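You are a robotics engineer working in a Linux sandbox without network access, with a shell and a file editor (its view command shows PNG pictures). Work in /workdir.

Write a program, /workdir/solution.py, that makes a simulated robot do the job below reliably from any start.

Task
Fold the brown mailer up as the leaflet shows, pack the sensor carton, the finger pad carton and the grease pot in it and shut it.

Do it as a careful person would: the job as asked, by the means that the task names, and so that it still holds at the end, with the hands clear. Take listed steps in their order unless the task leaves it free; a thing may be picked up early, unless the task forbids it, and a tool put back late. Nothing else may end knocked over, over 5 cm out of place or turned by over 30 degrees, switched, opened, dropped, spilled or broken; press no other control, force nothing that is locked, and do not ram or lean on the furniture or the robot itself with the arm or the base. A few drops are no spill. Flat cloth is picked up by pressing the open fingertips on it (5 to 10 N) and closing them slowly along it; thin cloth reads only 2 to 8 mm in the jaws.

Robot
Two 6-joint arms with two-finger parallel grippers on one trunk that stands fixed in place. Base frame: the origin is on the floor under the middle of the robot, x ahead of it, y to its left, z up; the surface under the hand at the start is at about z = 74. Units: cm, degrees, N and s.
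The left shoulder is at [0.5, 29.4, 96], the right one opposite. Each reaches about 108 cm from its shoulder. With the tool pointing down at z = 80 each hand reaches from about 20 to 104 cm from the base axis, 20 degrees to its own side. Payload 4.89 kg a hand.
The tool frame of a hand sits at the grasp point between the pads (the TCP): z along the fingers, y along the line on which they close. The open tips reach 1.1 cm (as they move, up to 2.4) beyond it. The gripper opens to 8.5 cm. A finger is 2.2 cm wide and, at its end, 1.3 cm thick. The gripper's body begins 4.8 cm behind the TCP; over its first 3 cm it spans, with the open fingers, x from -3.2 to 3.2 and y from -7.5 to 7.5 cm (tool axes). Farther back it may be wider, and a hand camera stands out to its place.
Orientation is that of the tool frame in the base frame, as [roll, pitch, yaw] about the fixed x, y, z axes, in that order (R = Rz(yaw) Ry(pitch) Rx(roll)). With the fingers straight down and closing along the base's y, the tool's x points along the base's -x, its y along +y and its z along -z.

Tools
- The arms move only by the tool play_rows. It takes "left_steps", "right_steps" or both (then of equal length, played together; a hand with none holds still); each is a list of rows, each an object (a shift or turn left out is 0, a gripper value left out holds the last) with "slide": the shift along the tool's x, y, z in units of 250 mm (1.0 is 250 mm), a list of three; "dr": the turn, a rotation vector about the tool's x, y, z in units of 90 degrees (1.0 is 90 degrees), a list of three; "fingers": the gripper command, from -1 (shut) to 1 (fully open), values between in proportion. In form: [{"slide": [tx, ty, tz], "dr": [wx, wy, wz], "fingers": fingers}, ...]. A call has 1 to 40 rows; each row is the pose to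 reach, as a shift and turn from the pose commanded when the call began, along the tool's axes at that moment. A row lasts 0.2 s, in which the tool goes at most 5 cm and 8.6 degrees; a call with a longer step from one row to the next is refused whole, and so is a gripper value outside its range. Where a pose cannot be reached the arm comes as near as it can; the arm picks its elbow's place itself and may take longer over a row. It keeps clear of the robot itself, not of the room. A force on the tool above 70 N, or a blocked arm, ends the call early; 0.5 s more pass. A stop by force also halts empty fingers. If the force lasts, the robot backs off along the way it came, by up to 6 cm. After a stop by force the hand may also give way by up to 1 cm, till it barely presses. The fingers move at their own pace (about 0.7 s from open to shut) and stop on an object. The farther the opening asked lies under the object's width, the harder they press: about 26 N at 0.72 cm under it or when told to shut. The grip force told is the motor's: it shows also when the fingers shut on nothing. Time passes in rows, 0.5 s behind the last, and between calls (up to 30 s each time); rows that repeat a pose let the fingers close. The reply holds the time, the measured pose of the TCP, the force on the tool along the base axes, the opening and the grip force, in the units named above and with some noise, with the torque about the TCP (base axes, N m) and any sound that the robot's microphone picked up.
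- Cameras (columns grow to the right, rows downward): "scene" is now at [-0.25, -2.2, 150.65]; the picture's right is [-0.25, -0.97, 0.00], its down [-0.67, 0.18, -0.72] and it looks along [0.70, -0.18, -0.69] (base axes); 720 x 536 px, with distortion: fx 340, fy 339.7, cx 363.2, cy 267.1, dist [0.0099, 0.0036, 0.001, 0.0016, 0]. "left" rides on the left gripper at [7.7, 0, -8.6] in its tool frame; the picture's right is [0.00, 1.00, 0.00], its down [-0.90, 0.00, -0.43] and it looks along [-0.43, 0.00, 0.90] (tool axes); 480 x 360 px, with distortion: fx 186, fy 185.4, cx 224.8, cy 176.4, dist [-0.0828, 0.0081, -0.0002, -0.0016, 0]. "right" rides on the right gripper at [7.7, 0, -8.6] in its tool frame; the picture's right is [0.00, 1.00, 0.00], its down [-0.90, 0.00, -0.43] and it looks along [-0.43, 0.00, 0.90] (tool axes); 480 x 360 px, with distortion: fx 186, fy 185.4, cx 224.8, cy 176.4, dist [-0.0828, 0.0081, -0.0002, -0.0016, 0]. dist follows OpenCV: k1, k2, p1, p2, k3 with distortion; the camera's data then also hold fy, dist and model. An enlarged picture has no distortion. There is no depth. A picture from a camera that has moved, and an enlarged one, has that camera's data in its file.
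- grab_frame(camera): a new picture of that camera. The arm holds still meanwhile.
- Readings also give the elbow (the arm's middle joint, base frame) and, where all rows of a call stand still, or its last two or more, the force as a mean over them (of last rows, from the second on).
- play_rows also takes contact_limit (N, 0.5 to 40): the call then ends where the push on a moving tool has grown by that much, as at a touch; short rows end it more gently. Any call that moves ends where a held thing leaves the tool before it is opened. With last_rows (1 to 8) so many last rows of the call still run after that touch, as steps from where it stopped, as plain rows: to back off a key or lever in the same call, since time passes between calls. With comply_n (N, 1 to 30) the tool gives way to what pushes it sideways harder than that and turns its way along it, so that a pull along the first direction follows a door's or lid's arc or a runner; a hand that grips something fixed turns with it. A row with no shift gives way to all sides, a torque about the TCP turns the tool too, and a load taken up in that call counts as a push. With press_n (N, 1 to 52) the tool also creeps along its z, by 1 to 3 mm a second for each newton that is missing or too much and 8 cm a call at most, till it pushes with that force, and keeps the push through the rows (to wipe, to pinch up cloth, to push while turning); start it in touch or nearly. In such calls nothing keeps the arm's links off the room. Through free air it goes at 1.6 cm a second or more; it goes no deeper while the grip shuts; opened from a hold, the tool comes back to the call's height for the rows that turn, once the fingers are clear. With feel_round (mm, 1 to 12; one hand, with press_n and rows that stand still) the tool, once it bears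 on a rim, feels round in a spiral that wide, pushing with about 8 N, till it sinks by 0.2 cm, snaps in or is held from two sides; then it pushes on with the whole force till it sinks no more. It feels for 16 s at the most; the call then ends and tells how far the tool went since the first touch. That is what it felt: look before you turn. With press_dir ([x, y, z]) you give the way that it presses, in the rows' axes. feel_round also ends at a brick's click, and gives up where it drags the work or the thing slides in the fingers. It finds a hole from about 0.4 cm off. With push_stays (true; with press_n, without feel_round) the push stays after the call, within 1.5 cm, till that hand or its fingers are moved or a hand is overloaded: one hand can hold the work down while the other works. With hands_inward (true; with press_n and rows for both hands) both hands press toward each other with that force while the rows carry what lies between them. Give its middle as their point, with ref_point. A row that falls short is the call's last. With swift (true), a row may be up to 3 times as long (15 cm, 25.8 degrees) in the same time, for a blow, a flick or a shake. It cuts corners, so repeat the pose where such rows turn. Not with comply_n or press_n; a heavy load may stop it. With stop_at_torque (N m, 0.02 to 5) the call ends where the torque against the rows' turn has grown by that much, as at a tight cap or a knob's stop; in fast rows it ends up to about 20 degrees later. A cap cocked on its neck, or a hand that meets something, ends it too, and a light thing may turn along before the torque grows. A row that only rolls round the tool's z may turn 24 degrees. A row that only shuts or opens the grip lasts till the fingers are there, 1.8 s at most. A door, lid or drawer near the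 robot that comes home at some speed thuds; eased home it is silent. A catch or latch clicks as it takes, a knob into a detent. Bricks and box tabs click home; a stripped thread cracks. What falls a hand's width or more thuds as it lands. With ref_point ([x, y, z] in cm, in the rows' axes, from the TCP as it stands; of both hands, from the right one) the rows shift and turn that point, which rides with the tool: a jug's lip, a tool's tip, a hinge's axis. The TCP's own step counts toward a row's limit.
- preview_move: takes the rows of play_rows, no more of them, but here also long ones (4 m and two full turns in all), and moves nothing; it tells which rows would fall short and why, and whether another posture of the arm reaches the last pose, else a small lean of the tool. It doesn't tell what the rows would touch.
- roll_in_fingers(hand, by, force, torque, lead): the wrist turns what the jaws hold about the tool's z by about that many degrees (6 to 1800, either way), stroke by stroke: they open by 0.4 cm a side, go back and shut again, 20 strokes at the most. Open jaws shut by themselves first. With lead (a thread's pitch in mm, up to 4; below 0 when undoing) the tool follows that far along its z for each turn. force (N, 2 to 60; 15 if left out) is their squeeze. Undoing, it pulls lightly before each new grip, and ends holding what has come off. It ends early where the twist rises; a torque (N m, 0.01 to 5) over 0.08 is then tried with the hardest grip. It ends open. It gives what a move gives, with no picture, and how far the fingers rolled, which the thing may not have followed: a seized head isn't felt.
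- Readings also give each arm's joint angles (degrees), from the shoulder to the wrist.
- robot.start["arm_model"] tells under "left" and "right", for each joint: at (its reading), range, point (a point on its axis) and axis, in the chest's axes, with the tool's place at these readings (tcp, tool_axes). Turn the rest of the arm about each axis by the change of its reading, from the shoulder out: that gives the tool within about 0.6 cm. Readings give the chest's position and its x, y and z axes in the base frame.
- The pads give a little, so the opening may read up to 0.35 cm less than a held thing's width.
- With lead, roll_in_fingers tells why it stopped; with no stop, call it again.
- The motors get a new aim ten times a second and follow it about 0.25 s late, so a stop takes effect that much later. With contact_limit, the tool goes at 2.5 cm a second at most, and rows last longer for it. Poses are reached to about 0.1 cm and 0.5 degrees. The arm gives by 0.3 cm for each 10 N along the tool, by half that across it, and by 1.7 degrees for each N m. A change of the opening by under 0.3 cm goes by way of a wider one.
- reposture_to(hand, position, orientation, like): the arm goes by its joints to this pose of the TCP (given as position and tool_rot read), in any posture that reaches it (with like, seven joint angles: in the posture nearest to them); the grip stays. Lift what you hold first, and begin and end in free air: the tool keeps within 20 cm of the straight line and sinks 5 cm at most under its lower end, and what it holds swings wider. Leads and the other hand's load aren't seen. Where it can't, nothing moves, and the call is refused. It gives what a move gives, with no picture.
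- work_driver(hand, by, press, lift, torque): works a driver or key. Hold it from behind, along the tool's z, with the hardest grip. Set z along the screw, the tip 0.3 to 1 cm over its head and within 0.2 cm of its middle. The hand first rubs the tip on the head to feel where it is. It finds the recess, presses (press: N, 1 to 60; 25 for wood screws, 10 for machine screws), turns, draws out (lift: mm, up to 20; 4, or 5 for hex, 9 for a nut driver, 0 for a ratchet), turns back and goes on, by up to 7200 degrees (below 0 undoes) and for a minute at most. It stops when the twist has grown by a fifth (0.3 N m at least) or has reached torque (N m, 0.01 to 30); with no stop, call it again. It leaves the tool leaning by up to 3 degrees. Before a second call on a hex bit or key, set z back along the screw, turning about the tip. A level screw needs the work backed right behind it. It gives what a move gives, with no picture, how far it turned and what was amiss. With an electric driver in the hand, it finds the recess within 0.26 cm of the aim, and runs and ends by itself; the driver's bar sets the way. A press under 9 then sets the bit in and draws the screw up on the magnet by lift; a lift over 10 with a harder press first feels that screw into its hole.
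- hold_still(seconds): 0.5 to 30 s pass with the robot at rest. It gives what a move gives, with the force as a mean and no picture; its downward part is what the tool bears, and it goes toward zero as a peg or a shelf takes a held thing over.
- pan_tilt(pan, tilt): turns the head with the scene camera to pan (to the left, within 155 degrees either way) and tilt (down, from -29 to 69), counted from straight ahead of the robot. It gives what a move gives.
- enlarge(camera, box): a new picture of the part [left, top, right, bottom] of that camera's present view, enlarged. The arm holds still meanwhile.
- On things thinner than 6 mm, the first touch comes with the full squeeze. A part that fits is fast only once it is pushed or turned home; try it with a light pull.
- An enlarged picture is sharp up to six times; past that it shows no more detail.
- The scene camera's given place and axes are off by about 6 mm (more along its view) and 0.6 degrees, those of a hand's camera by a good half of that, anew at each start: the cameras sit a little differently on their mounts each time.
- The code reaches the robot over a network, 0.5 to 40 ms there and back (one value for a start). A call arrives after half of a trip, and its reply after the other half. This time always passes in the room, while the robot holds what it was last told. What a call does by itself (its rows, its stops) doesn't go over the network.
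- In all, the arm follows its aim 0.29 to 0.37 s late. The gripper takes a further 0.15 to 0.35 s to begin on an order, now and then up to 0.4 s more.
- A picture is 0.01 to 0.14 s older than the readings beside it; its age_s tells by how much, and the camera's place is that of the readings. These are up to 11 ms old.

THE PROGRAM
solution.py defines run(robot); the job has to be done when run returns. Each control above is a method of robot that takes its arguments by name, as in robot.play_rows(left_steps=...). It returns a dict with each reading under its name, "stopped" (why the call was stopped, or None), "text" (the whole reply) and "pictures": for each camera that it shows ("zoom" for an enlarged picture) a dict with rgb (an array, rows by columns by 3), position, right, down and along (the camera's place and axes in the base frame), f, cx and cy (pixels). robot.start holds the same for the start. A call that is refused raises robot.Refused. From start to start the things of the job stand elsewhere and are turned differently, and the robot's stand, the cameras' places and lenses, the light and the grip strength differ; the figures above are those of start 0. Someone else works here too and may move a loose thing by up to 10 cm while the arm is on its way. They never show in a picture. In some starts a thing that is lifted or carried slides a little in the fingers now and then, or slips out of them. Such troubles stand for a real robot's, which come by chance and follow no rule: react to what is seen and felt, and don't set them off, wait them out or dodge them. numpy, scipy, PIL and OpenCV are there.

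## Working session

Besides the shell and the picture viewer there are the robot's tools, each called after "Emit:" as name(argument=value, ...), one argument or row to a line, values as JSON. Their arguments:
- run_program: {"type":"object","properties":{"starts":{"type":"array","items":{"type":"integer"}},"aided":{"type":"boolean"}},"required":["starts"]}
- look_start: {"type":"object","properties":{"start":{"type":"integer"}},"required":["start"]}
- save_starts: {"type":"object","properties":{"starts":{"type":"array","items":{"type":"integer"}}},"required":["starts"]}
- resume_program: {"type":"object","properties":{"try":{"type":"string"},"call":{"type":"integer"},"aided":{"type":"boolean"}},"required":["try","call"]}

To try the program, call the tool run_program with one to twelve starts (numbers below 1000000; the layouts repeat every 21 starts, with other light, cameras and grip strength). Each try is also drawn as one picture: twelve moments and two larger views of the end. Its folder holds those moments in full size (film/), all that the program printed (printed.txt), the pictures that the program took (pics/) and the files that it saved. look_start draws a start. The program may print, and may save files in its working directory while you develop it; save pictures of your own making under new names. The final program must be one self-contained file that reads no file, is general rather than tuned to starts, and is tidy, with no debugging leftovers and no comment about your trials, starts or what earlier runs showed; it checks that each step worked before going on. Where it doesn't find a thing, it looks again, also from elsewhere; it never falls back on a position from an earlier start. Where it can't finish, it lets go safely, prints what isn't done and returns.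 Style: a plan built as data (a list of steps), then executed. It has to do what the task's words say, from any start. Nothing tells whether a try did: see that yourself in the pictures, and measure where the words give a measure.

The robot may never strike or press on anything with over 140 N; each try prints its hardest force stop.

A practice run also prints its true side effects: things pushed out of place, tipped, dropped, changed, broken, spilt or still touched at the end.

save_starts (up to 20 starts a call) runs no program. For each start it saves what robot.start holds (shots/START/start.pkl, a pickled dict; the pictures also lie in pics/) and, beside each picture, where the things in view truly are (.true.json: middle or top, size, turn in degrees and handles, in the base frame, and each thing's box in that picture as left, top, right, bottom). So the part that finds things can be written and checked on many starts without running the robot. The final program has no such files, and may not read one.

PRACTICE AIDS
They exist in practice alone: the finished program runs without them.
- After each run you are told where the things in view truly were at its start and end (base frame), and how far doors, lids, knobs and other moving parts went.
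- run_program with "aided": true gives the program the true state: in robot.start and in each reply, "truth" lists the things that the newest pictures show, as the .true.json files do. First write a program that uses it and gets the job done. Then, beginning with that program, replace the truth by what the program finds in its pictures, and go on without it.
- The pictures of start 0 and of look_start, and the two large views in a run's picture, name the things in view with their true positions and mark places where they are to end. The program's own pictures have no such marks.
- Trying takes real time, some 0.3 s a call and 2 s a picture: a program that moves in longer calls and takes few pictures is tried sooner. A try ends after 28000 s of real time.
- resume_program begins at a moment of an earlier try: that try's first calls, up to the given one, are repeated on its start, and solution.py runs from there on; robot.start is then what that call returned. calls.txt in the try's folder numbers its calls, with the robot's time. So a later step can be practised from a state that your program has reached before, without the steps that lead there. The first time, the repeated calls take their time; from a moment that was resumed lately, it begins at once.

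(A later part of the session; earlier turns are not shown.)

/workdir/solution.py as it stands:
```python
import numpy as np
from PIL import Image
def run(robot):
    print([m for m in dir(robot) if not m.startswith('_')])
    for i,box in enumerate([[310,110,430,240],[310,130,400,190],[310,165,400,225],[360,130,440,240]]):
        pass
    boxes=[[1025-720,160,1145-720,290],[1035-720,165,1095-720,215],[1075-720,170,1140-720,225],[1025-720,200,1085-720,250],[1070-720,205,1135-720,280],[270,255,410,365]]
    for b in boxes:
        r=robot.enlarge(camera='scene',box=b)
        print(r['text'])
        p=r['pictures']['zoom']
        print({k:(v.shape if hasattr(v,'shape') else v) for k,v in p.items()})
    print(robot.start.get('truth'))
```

Emit:
run_program(
  starts=[4],
  aided=true,
)

```text
start 4: the program ran to its end; ended at 0 s after 6 calls; force stops 0; side effects: none; picture: runs/002_start4/film.png
truly, at the start (base frame, cm): brown mailer middle [80.6, -10.5, 74.1], turned 150.0 degrees; sensor carton middle [88.0, 6.5, 75.1], turned 83.0 degrees; brown mailer inside top [80.4, -10.8, 74.2], turned 150.0 degrees; finger pad carton middle [105.9, 11.0, 75.0], turned -135.0 degrees; grease pot middle [69.5, -39.4, 75.2], turned 157.0 degrees; brown mailer tuck flap middle [69.5, -30.1, 74.1], turned to -0.0 degrees (shut 90.0, open 0.0); brown mailer lid middle [73.1, -23.8, 74.1], turned to -0.0 degrees (shut 90.0, open 0.0); brown mailer right lid wing middle [64.1, -18.9, 74.1], turned to 0.0 degrees (shut 90.0, open 0.0); brown mailer left lid wing middle [81.8, -28.9, 74.1], turned to 0.0 degrees (shut 90.0, open 0.0); brown mailer right front ear middle [74.7, 1.5, 74.1], turned to -0.0 degrees (shut 90.0, open 0.0); brown mailer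 right inner wall middle [65.6, -1.9, 74.1], turned to -0.0 degrees (shut 90.0, open 0.0); brown mailer back wall middle [76.8, -17.2, 74.1], turned to -0.0 degrees (shut 90.0, open 0.0); brown mailer right wall top middle [68.0, -3.3, 74.1], turned to -0.0 degrees (shut 90.0, open 0.0); brown mailer right back ear middle [67.3, -11.6, 74.1], turned to 0.0 degrees (shut 90.0, open 0.0); brown mailer right outer wall middle [70.4, -4.7, 74.1], turned to -0.0 degrees (shut 90.0, open 0.0); brown mailer left back ear middle [86.5, -22.5, 74.1], turned to 0.0 degrees (shut 90.0, open 0.0)
truly, at the end (base frame, cm): brown mailer middle [80.6, -10.5, 74.1], turned 150.0 degrees; sensor carton middle [88.0, 6.5, 75.1], turned 83.0 degrees; brown mailer inside top [80.4, -10.8, 74.2], turned 150.0 degrees; finger pad carton middle [105.9, 11.0, 75.0], turned -135.0 degrees; grease pot middle [69.5, -39.4, 75.2], turned 157.0 degrees; brown mailer tuck flap middle [69.5, -30.1, 74.1], turned to -0.0 degrees (shut 90.0, open 0.0); brown mailer lid middle [73.1, -23.8, 74.1], turned to -0.0 degrees (shut 90.0, open 0.0); brown mailer right lid wing middle [64.1, -18.9, 74.1], turned to 0.0 degrees (shut 90.0, open 0.0); brown mailer left lid wing middle [81.8, -28.9, 74.1], turned to 0.0 degrees (shut 90.0, open 0.0); brown mailer right front ear middle [74.7, 1.5, 74.1], turned to -0.0 degrees (shut 90.0, open 0.0); brown mailer right inner wall middle [65.6, -1.9, 74.1], turned to -0.0 degrees (shut 90.0, open 0.0); brown mailer back wall middle [76.8, -17.2, 74.1], turned to -0.0 degrees (shut 90.0, open 0.0); brown mailer right wall top middle [68.0, -3.3, 74.1], turned to -0.0 degrees (shut 90.0, open 0.0); brown mailer right back ear middle [67.3, -11.6, 74.1], turned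 to 0.0 degrees (shut 90.0, open 0.0); brown mailer right outer wall middle [70.4, -4.7, 74.1], turned to -0.0 degrees (shut 90.0, open 0.0); brown mailer left back ear middle [86.5, -22.5, 74.1], turned to 0.0 degrees (shut 90.0, open 0.0)
truly, parts that move: brown mailer tuck flap turns from 90 (shut) to 0 (open) degrees: -0 at the start, -0 to -0 on the way, -0 at the end; brown mailer lid turns from 90 (shut) to 0 (open) degrees: -0 at the start, -0 to -0 on the way, -0 at the end; brown mailer right lid wing turns from 90 (shut) to 0 (open) degrees: 0 at the start, 0 to 0 on the way, 0 at the end; brown mailer left lid wing turns from 90 (shut) to 0 (open) degrees: 0 at the start, 0 to 0 on the way, 0 at the end; brown mailer right front ear turns from 90 (shut) to 0 (open) degrees: -0 at the start, -0 to -0 on the way, -0 at the end; brown mailer right inner wall turns from 90 (shut) to 0 (open) degrees: -0 at the start, -0 to -0 on the way, -0 at the end; brown mailer back wall turns from 90 (shut) to 0 (open) degrees: -0 at the start, -0 to -0 on the way, -0 at the end; brown mailer right wall top turns from 90 (shut) to 0 (open) degrees: -0 at the start, -0 to -0 on the way, -0 at the end
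'centre': [105.9, 11.0, 75.0], 'size': [3.6, 5.4, 2.0], 'yaw': -135.0, 'tilt': 0, 'foot_top_z': [74.0, 76.0]}, {'name': 'grease pot', 'centre': [69.5, -39.4, 75.2], 'size': [4.0, 4.0, 2.4], 'yaw': 157.0, 'tilt': 0, 'foot_top_z': [74.0, 76.4]}, {'name': 'brown mailer tuck flap', 'centre': [69.5, -30.1, 74.1], 'handles': [[68.7, -31.4, 74.1]], 'moves': 'turns', 'axis': [-0.87, 0.49, 0.0], 'pivot': [70.6, -28.1, 74.1], 'now': -0.0, 'shut_open': [90.0, 0.0]}, {'name': 'brown mailer lid', 'centre': [73.1, -23.8, 74.1], 'moves': 'turns', 'axis': [-0.87, 0.49, 0.0], 'pivot': [75.5, -19.4, 74.1], 'now': -0.0, 'shut_open': [90.0, 0.0]}, {'name': 'brown mailer right lid wing', 'centre': [64.1, -18.9, 74.1], 'handles': [[62.2, -19.0, 74.1]], 'moves': 'turns', 'axis': [0.49, 0.87, 0.0], 'pivot': [65.9, -19.6, 74.1], 'now': 0.0, 'shut_open': [90.0, 0.0]}, {'name': 'brown mailer left lid wing', 'centre': [81.8, -28.9, 74.1], 'handles': [[82.8, -30.7, 74.1]], 'moves': 'turns', 'axis': [-0.49, -0.87, 0.0], 'pivot': [80.3, -27.8, 74.1], 'now': 0.0, 'shut_open': [90.0, 0.0]}, {'name': 'brown mailer right front ear', 'centre': [74.7, 1.5, 74.1], 'handles': [[73.0, 2.0, 74.1]], 'moves': 'turns', 'axis': [0.49, 0.87, 0.0], 'pivot': [76.7, 0.6, 74.1], 'now': -0.0, 'shut_open': [90.0, 0.0]}, {'name': 'brown mailer right inner wall', 'centre': [65.6, -1.9, 74.1], 'handles': [[64.0, -1.1, 74.1]], 'moves': 'turns', 'axis': [0.49, 0.87, 0.0], 'pivot': [67.8, -3.2, 74.1], 'now': -0.0, 'shut_open': [90.0, 0.0]}, {'name': 'brown mailer back wall', 'centre': [76.8, -17.2, 74.1], 'moves': 'turns', 'axis': [-0.87, 0.49, 0.0], 'pivot': [78.1, -14.9, 74.1], 'now': -0.0, 'shut_open': [90.0, 0.0]}, {'name': 'brown mailer right wall top', 'centre': [68.0, -3.3, 74.1], 'moves': 'turns', 'axis': [0.49, 0.87, 0.0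], 'pivot': [68.2, -3.4, 74.1], 'now': -0.0, 'shut_open': [90.0, 0.0]}, {'name': 'brown mailer right back ear', 'centre': [67.3, -11.6, 74.1], 'handles': [[66.0, -10.4, 74.1]], 'moves': 'turns', 'axis': [0.49, 0.87, 0.0], 'pivot': [69.1, -12.8, 74.1], 'now': 0.0, 'shut_open': [90.0, 0.0]}, {'name': 'brown mailer right outer wall', 'centre': [70.4, -4.7, 74.1], 'moves': 'turns', 'axis': [0.49, 0.87, 0.0], 'pivot': [72.7, -6.0, 74.1], 'now': -0.0, 'shut_open': [90.0, 0.0]}, {'name': 'brown mailer left back ear', 'centre': [86.5, -22.5, 74.1], 'handles': [[88.2, -23.0, 74.1]], 'moves': 'turns', 'axis': [-0.49, -0.87, 0.0], 'pivot': [84.5, -21.6, 74.1], 'now': 0.0, 'shut_open': [90.0, 0.0]}]
```

```bash
cd /workdir; ls -R runs | head -60; head -c 3000 runs/002_start4/printed.txt; cat runs/002_start4/calls.txt; python3 - <<'E'
from PIL import Image
import glob
for f in sorted(glob.glob('/workdir/runs/002_start4/pics/*.png')): print(f, Image.open(f).size)
E
```

```text
runs:
002_start4

runs/002_start4:
calls.txt
film
film.png
pics
printed.txt
solution.py

runs/002_start4/film:
00_0s.png
01_0s.png
02_0s.png
03_0s.png
04_0s.png
05_0s.png
06_0s.png
07_0s.png
08_0s.png
09_0s.png
10_0s.png
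11_0s.png

runs/002_start4/pics:
000_left.json
000_left.png
000_right.json
000_right.png
000_scene.json
000_scene.png
001_zoom.json
001_zoom.png
002_zoom.json
002_zoom.png
003_zoom.json
003_zoom.png
004_zoom.json
004_zoom.png
005_zoom.json
005_zoom.png
006_zoom.json
006_zoom.png
['Refused', 'start']
4.15 times; it has an f, cx and cy of its own
{'position': (3,), 'right': (3,), 'down': (3,), 'along': (3,), 'f': 1481.2, 'cx': 352.8, 'cy': 444.8, 'age_s': 0.044, 'rgb': (540, 720, 3)}
10.79 times; it has an f, cx and cy of its own
{'position': (3,), 'right': (3,), 'down': (3,), 'along': (3,), 'f': 3850.6, 'cx': 556.9, 'cy': 1102.5, 'age_s': 0.047, 'rgb': (540, 720, 3)}
9.81 times; it has an f, cx and cy of its own
{'position': (3,), 'right': (3,), 'down': (3,), 'along': (3,), 'f': 3501.6, 'cx': 121.9, 'cy': 952.8, 'age_s': 0.05, 'rgb': (540, 720, 3)}
10.79 times; it has an f, cx and cy of its own
{'position': (3,), 'right': (3,), 'down': (3,), 'along': (3,), 'f': 3850.6, 'cx': 664.6, 'cy': 724.8, 'age_s': 0.044, 'rgb': (540, 720, 3)}
7.20 times; it has an f, cx and cy of its own
{'position': (3,), 'right': (3,), 'down': (3,), 'along': (3,), 'f': 2569.8, 'cx': 221.1, 'cy': 447.2, 'age_s': 0.047, 'rgb': (540, 720, 3)}
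4.91 times; it has an f, cx and cy of its own
{'position': (3,), 'right': (3,), 'down': (3,), 'along': (3,), 'f': 1753.3, 'cx': 474.2, 'cy': 59.6, 'age_s': 0.04, 'rgb': (540, 720, 3)}
[{'name': 'brown mailer', 'centre': [80.6, -10.5, 74.1], 'size': [18.1, 10.2, 0.2], 'yaw': 150.0, 'tilt': 0, 'foot_top_z': [74.0, 74.2]}, {'name': 'sensor carton', 'centre': [88.0, 6.5, 75.1], 'size': [4.0, 6.0, 2.2], 'yaw': 83.0, 'tilt': 0, 'foot_top_z': [74.0, 76.2]}, {'name': 'brown mailer inside', 'top': [80.4, -10.8, 74.2], 'size': [14.2, 7.6], 'yaw': 150.0}, {'name': 'finger pad carton', 'centre': [105.9, 11.0, 75.0], 'size': [3.6, 5.4, 2.0], 'yaw': -135.0, 'tilt': 0, 'foot_top_z': [74.0, 76.0]}, {'name': 'grease pot', 'centre': [69.5, -39.4, 75.2], 'size': [4.0, 4.0, 2.4], 'yaw': 157.0, 'tilt': 0, 'foot_top_z': [74.0, 76.4]}, {'name': 'brown mailer tuck flap', 'centre': [69.5, -30.1, 74.1], 'handles': [[68.7, -31.4, 74.1]], 'moves': 'turns', 'axis': [-0.87, 0.49, 0.0], 'pivot': [70.6, -28.1, 74.1], 'now': -0.0, 'shut_open': [90.0, 0.0]}, {'name': 'brown mailer lid', 'centre': [73.1, -23.8, 74.1], 'moves': 'turns', 'axis': [-0.87, 0.49, 0.0], 'pivot': [75.5, -19.4, 74.1], 'now': -0.0, 'shut_open': [90.0, 0.0]}, {'name': 'brown mailer right lid wing', 'centre': [64.1, -18.9, 74.1], 'handles': [[62.2, -19.0, 74.1]], 'moves': 'turns', 'axis': [0.49, 0.87, 0.0], 'pivot': [65.9, -19.6, 74.1], 'now': 0.0, 'shut_open': [90.0, 0.0]}, {'name': 'brown mailer left lid wing', 'centre': [81.8, -28.9, 74.1], 'handles': [[82.8, -30.7, 74.1]], 'moves': 'turns', 'axis': [-0.49, -0.87, 0.0], 'pivot': [80.3, -27.8, 74.1], 'now': 0.0, 'shut_open': [90.0, 0.0]}, {'name': 'brown mailer right front ear', 'centre': [74.7, 1.5, 74.1], 'handles': [[73.0, 2.0, 74.1]], 'moves': 'turns', 'axis': [0.49, 0.87, 0.0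], 'pivot': [76.7, 0.6, 74.1], 'now': -0.0, 'shut_open': [90.0, 0.0]}, {'name': 'brown mailer right inner wall', 'centre': [65.6, -1.9, 74.1], 'handles': [[64.0, -1.1, 74.1]], 'moves': 'turns', 'axis': [0.49, 0.87, 0.0], 'pivot': [67.8, -3.2, 74.11 0.1 s enlarge
2 0.2 s enlarge
3 0.2 s enlarge
4 0.3 s enlarge
5 0.4 s enlarge
6 0.4 s enlarge
/workdir/runs/002_start4/pics/000_left.png (480, 360)
/workdir/runs/002_start4/pics/000_right.png (480, 360)
/workdir/runs/002_start4/pics/000_scene.png (720, 536)
/workdir/runs/002_start4/pics/001_zoom.png (720, 540)
/workdir/runs/002_start4/pics/002_zoom.png (720, 540)
/workdir/runs/002_start4/pics/003_zoom.png (720, 540)
/workdir/runs/002_start4/pics/004_zoom.png (720, 540)
/workdir/runs/002_start4/pics/005_zoom.png (720, 540)
/workdir/runs/002_start4/pics/006_zoom.png (720, 540)
```

View /workdir/runs/002_start4/pics/001_zoom.png

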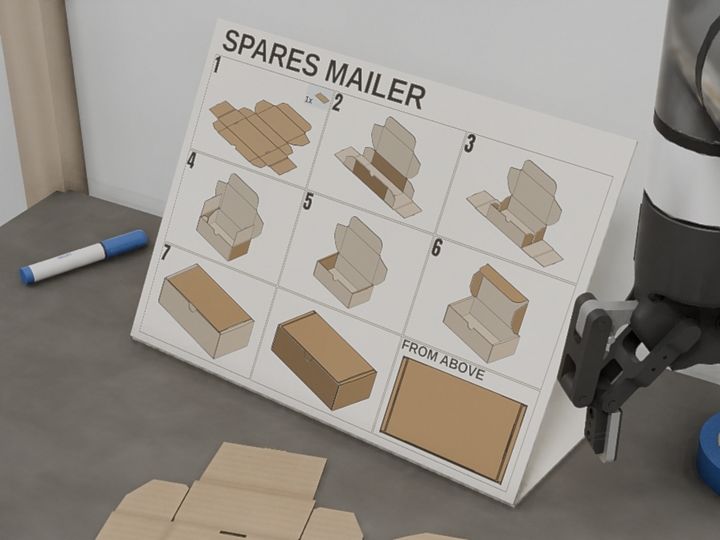

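View /workdir/runs/002_start4/pics/006_zoom.png

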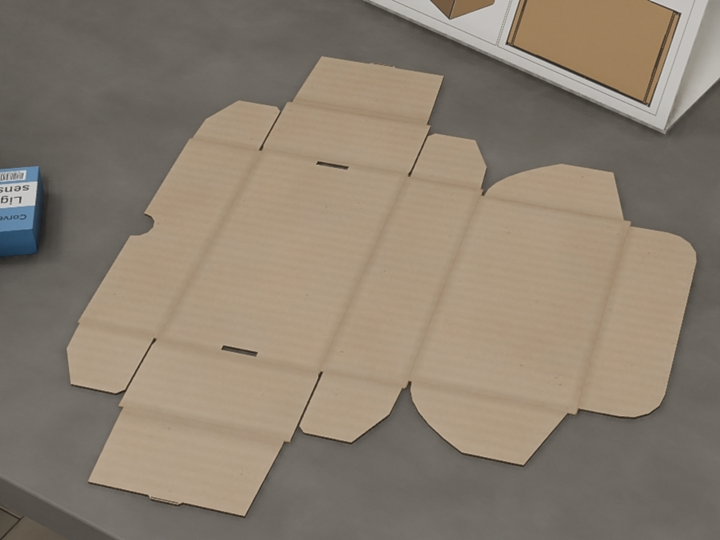

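View /workdir/runs/002_start4/film.png

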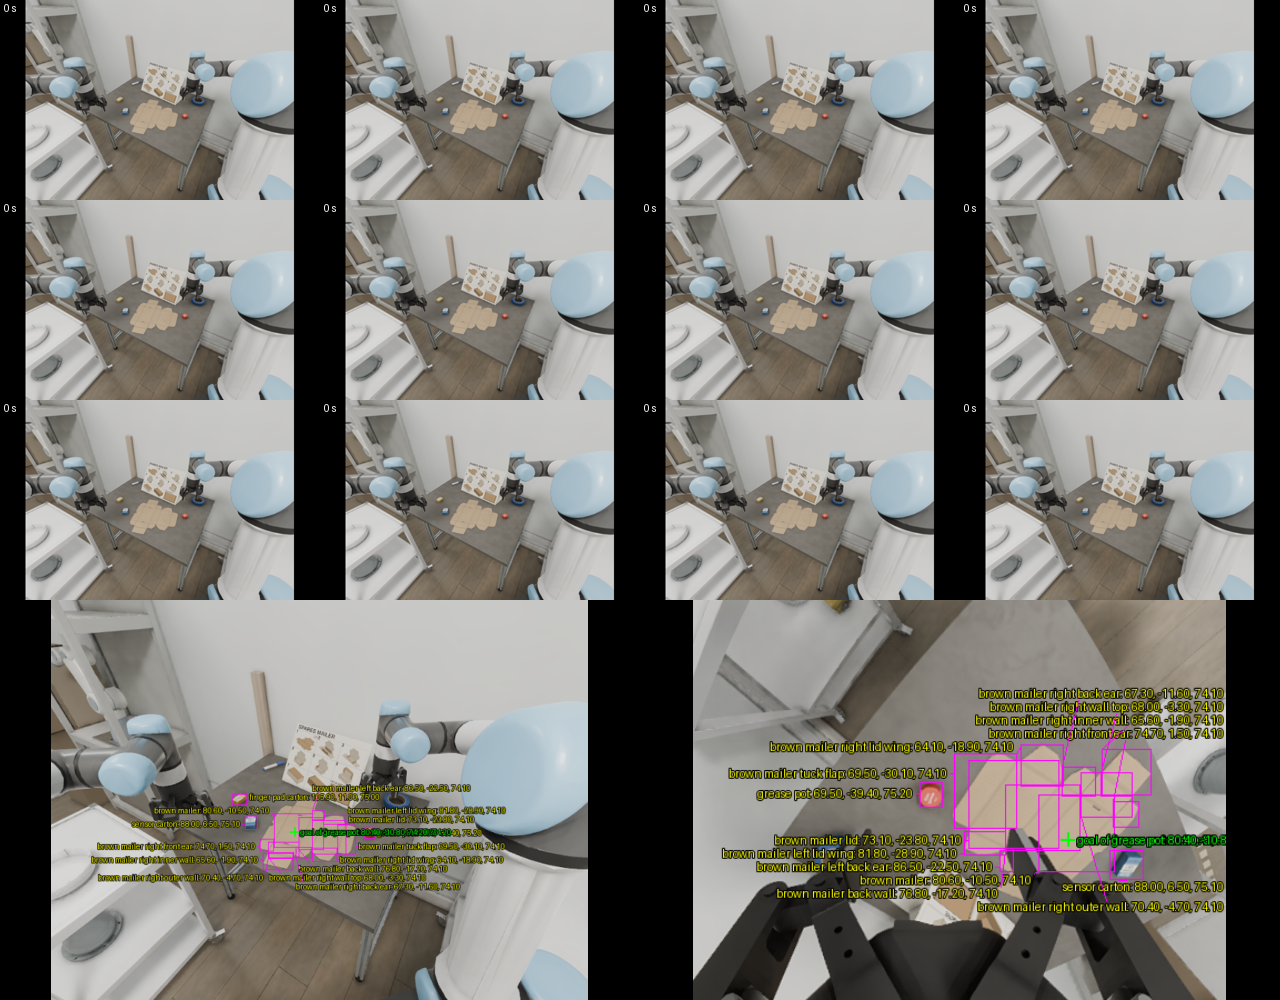

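View /workdir/runs/002_start4/pics/003_zoom.png

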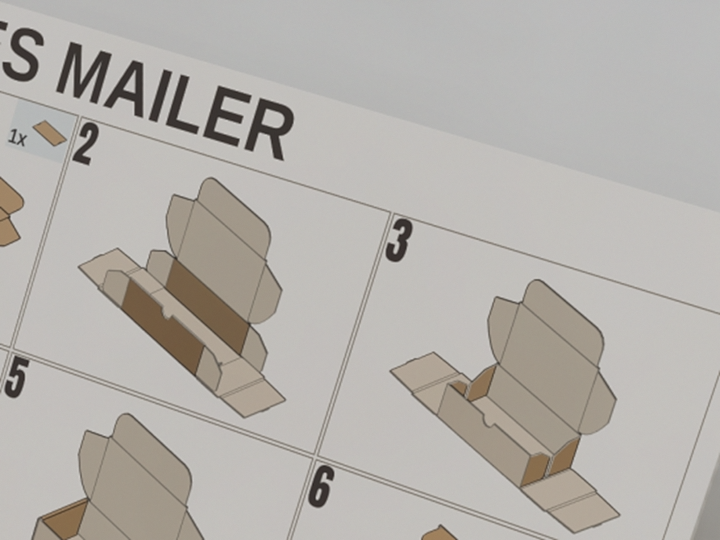

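View /workdir/runs/002_start4/pics/005_zoom.png

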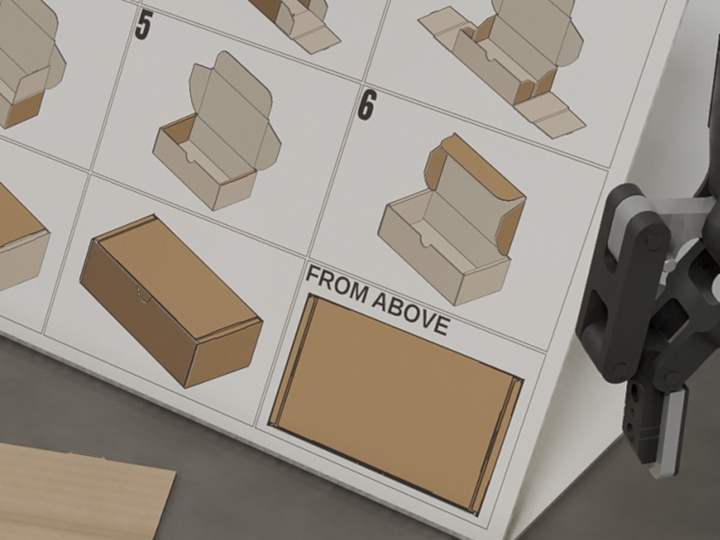

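View /workdir/runs/002_start4/pics/004_zoom.png

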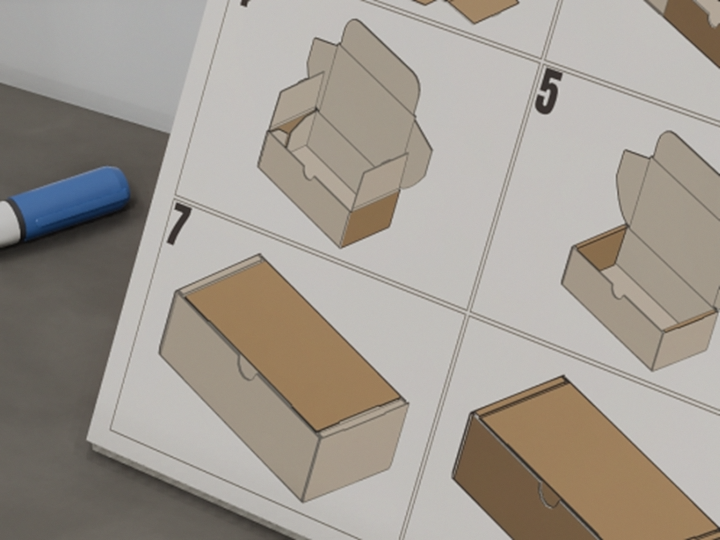

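```bash
cd /workdir; pip list 2>/dev/null | head -40; cat > geo0.py <<'E'
import json,glob,numpy as np,collections
acc=collections.defaultdict(lambda: collections.defaultdict(list))
for s in range(20):
    T={}
    for f in glob.glob(f'shots/{s}/pics/*.true.json'):
        for t in json.load(open(f))['things']: T[t['name']]=t
    m=T['brown mailer']; c=np.array(m['centre'][:2]); a=np.radians(m['yaw'])
    R=np.array([[np.cos(a),-np.sin(a)],[np.sin(a),np.cos(a)]])
    for k,t in T.items():
        if k.startswith('brown mailer '):
            for key in ['centre','pivot','top']:
                if key in t: acc[k][key].append((np.array(t[key][:2])-c)@R)
            if 'handles' in t: acc[k]['handle'].append((np.array(t['handles'][0][:2])-c)@R)
            if 'axis' in t: acc[k]['axis'].append(np.array(t['axis'][:2])@R)
for k in sorted(acc):
    print(k[13:], {a:np.round(np.mean(v,0),2).tolist() for a,v in acc[k].items()}, len(list(acc[k].values())[0]))
E
python3 geo0.py
```

```text
back wall {'centre': [0.01, 7.69], 'pivot': [-0.01, 5.09], 'axis': [1.0, 0.0]} 16
front wall {'centre': [0.0, -7.68], 'pivot': [0.0, -5.11], 'axis': [-1.0, -0.0]} 13
inside {'top': [0.01, 0.37]} 20
left back ear {'centre': [-11.06, 7.5], 'pivot': [-8.87, 7.71], 'handle': [-12.76, 7.08], 'axis': [-0.0, 1.0]} 9
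left front ear {'centre': [-11.03, -7.55], 'pivot': [-8.83, -7.76], 'handle': [-12.74, -7.19], 'axis': [-0.0, 1.0]} 14
left inner wall {'centre': [-17.31, -0.04], 'pivot': [-14.76, -0.01], 'handle': [-19.08, -0.02], 'axis': [-0.0, 1.0]} 11
left lid wing {'centre': [-10.17, 15.41], 'pivot': [-8.29, 15.18], 'handle': [-11.88, 16.48], 'axis': [-0.0, 1.0]} 12
left outer wall {'centre': [-11.68, -0.03], 'pivot': [-9.09, -0.03], 'axis': [-0.0, 1.0]} 10
left wall top {'centre': [-14.52, -0.03], 'pivot': [-14.27, -0.03], 'axis': [-0.0, 1.0]} 10
lid {'centre': [-0.01, 15.27], 'pivot': [-0.01, 10.28], 'axis': [1.0, 0.0]} 15
right back ear {'centre': [11.05, 7.54], 'pivot': [8.83, 7.76], 'handle': [12.75, 7.15], 'axis': [0.0, -1.0]} 11
right front ear {'centre': [11.06, -7.53], 'pivot': [8.86, -7.75], 'handle': [12.75, -7.14], 'axis': [0.0, -1.0]} 11
right inner wall {'centre': [17.3, 0.0], 'pivot': [14.75, -0.0], 'handle': [19.08, 0.01], 'axis': [0.0, -1.0]} 10
right lid wing {'centre': [10.17, 15.44], 'pivot': [8.25, 15.2], 'handle': [11.85, 16.5], 'axis': [0.0, -1.0]} 16
right outer wall {'centre': [11.71, 0.02], 'pivot': [9.09, 0.01], 'axis': [0.0, -1.0]} 9
right wall top {'centre': [14.53, -0.01], 'pivot': [14.29, -0.01], 'axis': [0.0, -1.0]} 8
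tuck flap {'centre': [-0.04, 22.55], 'pivot': [-0.04, 20.25], 'handle': [-0.04, 24.06], 'axis': [1.0, 0.0]} 14
```

```bash
mkdir -p /workdir/dev; cd /workdir; cat > dev/base.py <<'E'
import math, time
import numpy as np
import cv2
from scipy.spatial.transform import Rotation as Rot
from PIL import Image

HANDS = ('left', 'right')
Z = np.array([0., 0., 1.])
def unit(v):
    v = np.asarray(v, float); return v / np.linalg.norm(v)
def rotv(axis, deg):
    return Rot.from_rotvec(unit(axis) * math.radians(deg)).as_matrix()
def rot_angle(A, B):
    return math.degrees(np.linalg.norm(Rot.from_matrix(A.T @ B).as_rotvec()))
def slerp(A, B, s):
    return A @ Rot.from_rotvec(Rot.from_matrix(A.T @ B).as_rotvec() * s).as_matrix()
def frame(z, x=None, y=None):
    z = unit(z)
    if x is not None:
        x = unit(np.asarray(x, float) - z * np.dot(x, z)); y = np.cross(z, x)
    else:
        y = unit(np.asarray(y, float) - z * np.dot(y, z)); x = np.cross(y, z)
    return np.column_stack([x, y, z])
def tip_len(opening):
    # how far the finger ends reach beyond the TCP
    return 1.1 + 1.3 * math.sqrt(max(0., 1 - (opening / 8.5) ** 2)) if False else float(np.interp(opening, [0, 1, 2, 3, 4, 5, 6, 7, 8.5], [2.4, 2.38, 2.32, 2.24, 2.12, 1.97, 1.77, 1.54, 1.1]))

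class Bot:
    def __init__(s, robot):
        s.r = robot; s.last = robot.start; s.cmd = {}; s.open = {}; s.truth = {}
        s.note(robot.start)
        for h in HANDS:
            s.cmd[h] = s.pose(h); s.open[h] = min(8.5, s.last[h + '_opening'])
    def note(s, r):
        if 'left_position' in r: s.last = r
        s.seen = set()
        for t in r.get('truth') or []:
            s.truth[t['name'].replace('brown mailer ', '')] = t; s.seen.add(t['name'].replace('brown mailer ', ''))
        return r
    def pose(s, h):
        return np.array(s.last[h + '_position'], float), Rot.from_euler('xyz', s.last[h + '_tool_rot'], degrees=True).as_matrix()
    def force(s, h): return np.array(s.last[h + '_wrist_force'])
    def play(s, paths, **kw):
        """paths: hand -> list of (p, R, opening), one per row"""
        n = max(len(v) for v in paths.values())
        paths = {h: v + [v[-1]] * (n - len(v)) for h, v in paths.items()}
        for a in range(0, n, 40):
            args = {}
            for h, v in paths.items():
                p0, R0 = s.cmd[h]; rows = []
                for p, R, o in v[a:a + 40]:
                    row = {'slide': (R0.T @ (p - p0) / 25).tolist(), 'dr': (Rot.from_matrix(R0.T @ R).as_rotvec() / (math.pi / 2)).tolist()}
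                    if o is not None: row['fingers'] = float(np.clip(o / 4.25 - 1, -1, 1))
                    rows.append(row)
                args[h + '_steps'] = rows
            r = s.note(s.r.play_rows(**args, **kw))
            for h, v in paths.items():
                p, R, o = v[a:a + 40][-1]
                s.cmd[h] = s.pose(h) if r['stopped'] or 'press_n' in kw else (p, R)
                if o is not None: s.open[h] = o
            if r['stopped']: break
        return r
    def path(s, h, way, v=4.5, w=8., start=None):
        p0, R0 = start or s.cmd[h]; out = []
        for wp in way:
            p, R = np.asarray(wp[0], float), wp[1]; o = wp[2] if len(wp) > 2 else None
            n = max(1, math.ceil(max(np.linalg.norm(p - p0) / v, rot_angle(R0, R) / w) - 1e-6))
            out += [(p0 + (p - p0) * k / n, slerp(R0, R, k / n), o) for k in range(1, n + 1)]
            p0, R0 = p, R
        return out
    def go(s, v=4.5, w=8., hold=0, opts=None, **ways):
        paths = {h: s.path(h, way, v, w) for h, way in ways.items()}
        for h in paths: paths[h] += [paths[h][-1]] * hold
        return s.play(paths, **(opts or {}))
    def mailer(s):
        m = s.truth['brown mailer']; return np.array(m['centre'][:2] + [74.0]), rotv(Z, m['yaw'])
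    def angles(s):
        ab = lambda k: ''.join(w[0] for w in k.split()).upper()
        m = s.truth['brown mailer']
        return ' '.join(f"{ab(k)}={t['now']:.0f}" + ('' if k in s.seen else '?') for k, t in sorted(s.truth.items()) if 'now' in t) + f" M={m['centre']} {m['yaw']} t{m['tilt']}"
    def zoom(s, cam, pt, half, name=None):
        r = s.note(s.r.grab_frame(camera=cam)); c = r['pictures'][cam]
        d = np.asarray(pt) - c['position']; z = d @ c['along']
        x = c['cx'] + c['f'] * (d @ c['right']) / z; y = c['cy'] + c['f'] * (d @ c['down']) / z; hw = c['f'] * half / z
        H, W = c['rgb'].shape[:2]
        box = [int(max(0, x - hw)), int(max(0, y - hw * .75)), int(min(W, x + hw)), int(min(H, y + hw * .75))]
        r = s.r.enlarge(camera=cam, box=box)
        if name: Image.fromarray(r['pictures']['zoom']['rgb']).save(name + '.png')
        return r['pictures']['zoom']
E
cat > dev/e1.py <<'E'
def run(robot):
    b=Bot(robot); c,M=b.mailer()
    import os; print(os.getcwd(), os.path.exists('/workdir/dev/base.py'))
    t0=time.time()
    D=frame(-Z,x=[-1,0,0])
    pl=b.cmd['left'][0]
    r=b.go(left=[(np.array([55,30,105.]),D,0)], right=[(c+M@[0,7,0]+[-8,0,26],D)])
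    print(r['text']); print(r.keys(), list(r.get('pictures',{})), time.time()-t0)
    b.zoom('right',c+M@[0,7,0],24,'top')
    print(time.time()-t0)
    for nm,p in dict(a=[-12,-4,0],b=[12,-4,0],c=[-10,14,0],d=[8,18,0],e=[0,-6,0]).items():
        b.zoom('right',c+M@p,11,'top_'+nm)
    # look at the left fingers
    r=b.go(right=[(np.array([55,-12,100.]),frame([0,1,0],x=[0,0,1]))], left=[(np.array([55,12,102.]),frame(-Z,x=[0,1,0]),0)])
    print(r['text'])
    b.zoom('right',[55,12,104],8,'fing0')
    r=b.go(left=[(np.array([55,12,102.]),frame(-Z,x=[0,1,0]),8.5)],hold=5)
    b.zoom('right',[55,12,106],12,'fing1')
    r=b.go(left=[(np.array([55,12,102.]),D,0)],hold=5)
    b.zoom('right',[55,12,110],18,'fing2')
    b.zoom('right',[55,12,102],5,'fing3')
    print(b.angles())
E
cat > mk <<'E'
#!/bin/bash
cat "$@" > /workdir/solution.py; python3 -m py_compile /workdir/solution.py
E
chmod +x mk; ./mk dev/base.py dev/e1.py
```

```text
(no output)
```

Emit:
run_program(
  starts=[10],
  aided=true,
)

```text
start 10: the program ran to its end; ended at 16 s after 24 calls; force stops 0; side effects: none; picture: runs/003_start10/film.png
truly, at the start (base frame, cm): brown mailer middle [66.2, -15.5, 74.1], turned -122.0 degrees; sensor carton middle [94.8, -1.0, 75.1], turned -81.0 degrees; brown mailer inside top [66.5, -15.7, 74.2], turned -122.0 degrees; finger pad carton middle [87.6, 19.1, 75.0], turned 163.0 degrees; grease pot middle [69.8, -39.6, 75.2], turned -21.0 degrees; brown mailer right inner wall middle [57.0, -30.2, 74.1], turned to -0.0 degrees (shut 90.0, open 0.0); brown mailer right wall top middle [58.5, -27.8, 74.1], turned to -0.0 degrees (shut 90.0, open 0.0); brown mailer right outer wall middle [60.0, -25.4, 74.1], turned to -0.0 degrees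 (shut 90.0, open 0.0); brown mailer right back ear middle [66.7, -28.9, 74.1], turned to 0.0 degrees (shut 90.0, open 0.0); brown mailer right front ear middle [53.9, -20.9, 74.1], turned to -0.0 degrees (shut 90.0, open 0.0); brown mailer right lid wing middle [73.9, -32.3, 74.1], turned to 0.0 degrees (shut 90.0, open 0.0); brown mailer back wall middle [72.7, -19.6, 74.1], turned to -0.0 degrees (shut 90.0, open 0.0); brown mailer front wall middle [59.7, -11.4, 74.1], turned to 0.0 degrees (shut 90.0, open 0.0); brown mailer lid middle [79.1, -23.6, 74.1], turned to -0.0 degrees (shut 90.0, open 0.0); brown mailer left front ear middle [65.6, -2.2, 74.1], turned to -0.0 degrees (shut 90.0, open 0.0); brown mailer tuck flap middle [85.3, -27.5, 74.1], turned to -0.0 degrees (shut 90.0, open 0.0)
truly, at the end (base frame, cm): brown mailer middle [66.2, -15.5, 74.1], turned -122.0 degrees; sensor carton middle [94.8, -1.0, 75.1], turned -81.0 degrees; brown mailer inside top [66.5, -15.7, 74.2], turned -122.0 degrees; finger pad carton middle [87.6, 19.1, 75.0], turned 163.0 degrees; grease pot middle [69.8, -39.6, 75.2], turned -21.0 degrees; brown mailer front wall middle [59.7, -11.4, 74.1], turned to 0.0 degrees (shut 90.0, open 0.0); brown mailer right front ear middle [53.9, -20.9, 74.1], turned to -0.0 degrees (shut 90.0, open 0.0); brown mailer right outer wall middle [60.0, -25.4, 74.1], turned to -0.0 degrees (shut 90.0, open 0.0); brown mailer left front ear middle [65.6, -2.2, 74.1], turned to -0.0 degrees (shut 90.0, open 0.0); brown mailer right wall top middle [58.5, -27.8, 74.1], turned to -0.0 degrees (shut 90.0, open 0.0); brown mailer right inner wall middle [57.0, -30.2, 74.1], turned to -0.0 degrees (shut 90.0, open 0.0); brown mailer left outer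 wall middle [72.4, -5.6, 74.1], turned to -0.0 degrees (shut 90.0, open 0.0); brown mailer back wall middle [72.7, -19.6, 74.1], turned to -0.0 degrees (shut 90.0, open 0.0); brown mailer right back ear middle [66.7, -28.9, 74.1], turned to 0.0 degrees (shut 90.0, open 0.0); brown mailer left wall top middle [73.9, -3.2, 74.1], turned to -0.0 degrees (shut 90.0, open 0.0); brown mailer left inner wall middle [75.3, -0.8, 74.1], turned to -0.0 degrees (shut 90.0, open 0.0)
truly, parts that move: brown mailer right inner wall turns from 90 (shut) to 0 (open) degrees: -0 at the start, -0 to -0 on the way, -0 at the end; brown mailer right wall top turns from 90 (shut) to 0 (open) degrees: -0 at the start, -0 to -0 on the way, -0 at the end; brown mailer right outer wall turns from 90 (shut) to 0 (open) degrees: -0 at the start, -0 to -0 on the way, -0 at the end; brown mailer right back ear turns from 90 (shut) to 0 (open) degrees: 0 at the start, 0 to 0 on the way, 0 at the end; brown mailer right front ear turns from 90 (shut) to 0 (open) degrees: -0 at the start, -0 to -0 on the way, -0 at the end; brown mailer right lid wing turns from 90 (shut) to 0 (open) degrees: 0 at the start, 0 to 0 on the way, 0 at the end; brown mailer back wall turns from 90 (shut) to 0 (open) degrees: -0 at the start, -0 to -0 on the way, -0 at the end; brown mailer front wall turns from 90 (shut) to 0 (open) degrees: 0 at the start, 0 to 0 on the way, 0 at the end
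/workdir/runs/003_start10 True
t: 2.6
left_position: [54.94, 29.73, 105.12]
left_tool_rot: [179.8, 0.0, 179.9]
left_wrist_force: [-0.1, -0.2, 0.1]
left_moment: [0.02, -0.01, -0.02]
left_opening: 0.01
left_finger_force: 21.8
left_joint angles: [-1.2, 0.7, 0.0, 102.8, 103.5, 90.2, -1.3]
left_elbow: [6.71, 41.13, 138.27]
right_position: [64.04, -19.37, 100.05]
right_tool_rot: [180.0, 0.0, 180.0]
right_wrist_force: [0.0, -1.0, 0.2]
right_moment: [0.01, -0.03, -0.01]
right_opening: 8.54
right_finger_force: 0.0
right_joint angles: [8.9, 18.6, 0.0, 89.3, 107.8, 90.0, 8.9]
right_elbow: [19.04, -39.32, 136.24]
left joints allow a turn about the tool's z of: [170.0, -170.0]
right joints allow a turn about the tool's z of: [160.0, -180.0]
chest position: [0.01, 0.01, 96.01]
chest axes: [[1.0, 0.0, 0.0], [0.0, 1.0, 0.0], [0.0, 0.0, 1.0]]
head pan, tilt: [-7.2, 45.5]
dict_keys(['stopped', 'text', 't', 'left_position', 'left_tool_rot', 'left_wrist_force', 'left_moment', 'left_opening', 'left_finger_force', 'left_joint angles', 'left_elbow', 'right_position', 'right_tool_rot', 'right_wrist_force', 'right_moment', 'right_opening', 'right_finger_force', 'right_joint angles', 'right_elbow', "left joints allow a turn about the tool's z of", "right joints allow a turn about the tool's z of", 'chest position', 'chest axes', 'head pan, tilt', 'truth', 'pictures']) [] 1.7926292419433594
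3.940903663635254
t: 8.3
left_position: [55.0, 12.1, 102.08]
left_tool_rot: [-179.9, 0.2, 90.2]
left_wrist_force: [-0.2, 0.5, 0.3]
left_moment: [0.02, 0.0, -0.01]
left_opening: 0.01
left_finger_force: 21.7
left_joint angles: [17.8, 11.2, 0.0, 95.7, 106.9, 89.8, -72.1]
left_elbow: [13.74, 38.94, 137.8]
right_position: [54.94, -11.93, 99.97]
right_tool_rot: [73.7, -89.7, -163.8]
right_wrist_force: [-0.1, -0.6, -0.5]
right_moment: [0.02, 0.03, 0.0]
right_opening: 8.54
right_finger_force: 0.0
right_joint angles: [-8.9, 23.9, 0.0, 105.6, 39.0, 8.8, -0.7]
right_elbow: [23.07, -44.03, 134.64]
left joints allow a turn about the tool's z of: [100.0, -240.0]
right joints allow a turn about the tool's z of: [170.0, -170.0]
chest position: [0.01, 0.01, 96.01]
chest axes: [[1.0, 0.0, 0.0], [0.0, 1.0, 0.0], [0.0, 0.0, 1.0]]
head pan, tilt: [-7.2, 45.5]
BW=-0 FW=0 LBE=0? LFE=-0 LIW=-0 LOW=-0 LWT=-0 L=-0? RBE=0 RFE=-0 RIW=-0 RLW=0? ROW=-0 RWT=-0 TF=-0? M=[66.2, -15.5, 74.1] -122.0 t0
```

```bash
cd /workdir; cat > mont.py <<'E'
import sys
from PIL import Image, ImageDraw
# usage: mont.py out cols width files...
out,cols,w=sys.argv[1],int(sys.argv[2]),int(sys.argv[3]); fs=sys.argv[4:]
ims=[Image.open(f).convert('RGB') for f in fs]
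h=max(int(i.size[1]*w/i.size[0]) for i in ims)
o=Image.new('RGB',(w*cols,h*((len(ims)+cols-1)//cols)))
for k,(i,f) in enumerate(zip(ims,fs)):
    i=i.resize((w,int(i.size[1]*w/i.size[0])),Image.LANCZOS); ImageDraw.Draw(i).text((3,3),f.split('/')[-1][:-4],fill=(255,255,0))
    o.paste(i,((k%cols)*w,(k//cols)*h))
o.save(out)
E
R=runs/003_start10; ls $R; python3 mont.py v.png 2 720 $R/fing*.png; python3 mont.py v2.png 3 600 $R/top*.png
```

```text
calls.txt
film
film.png
fing0.png
fing1.png
fing2.png
fing3.png
pics
printed.txt
solution.py
top.png
top_a.png
top_b.png
top_c.png
top_d.png
top_e.png
```

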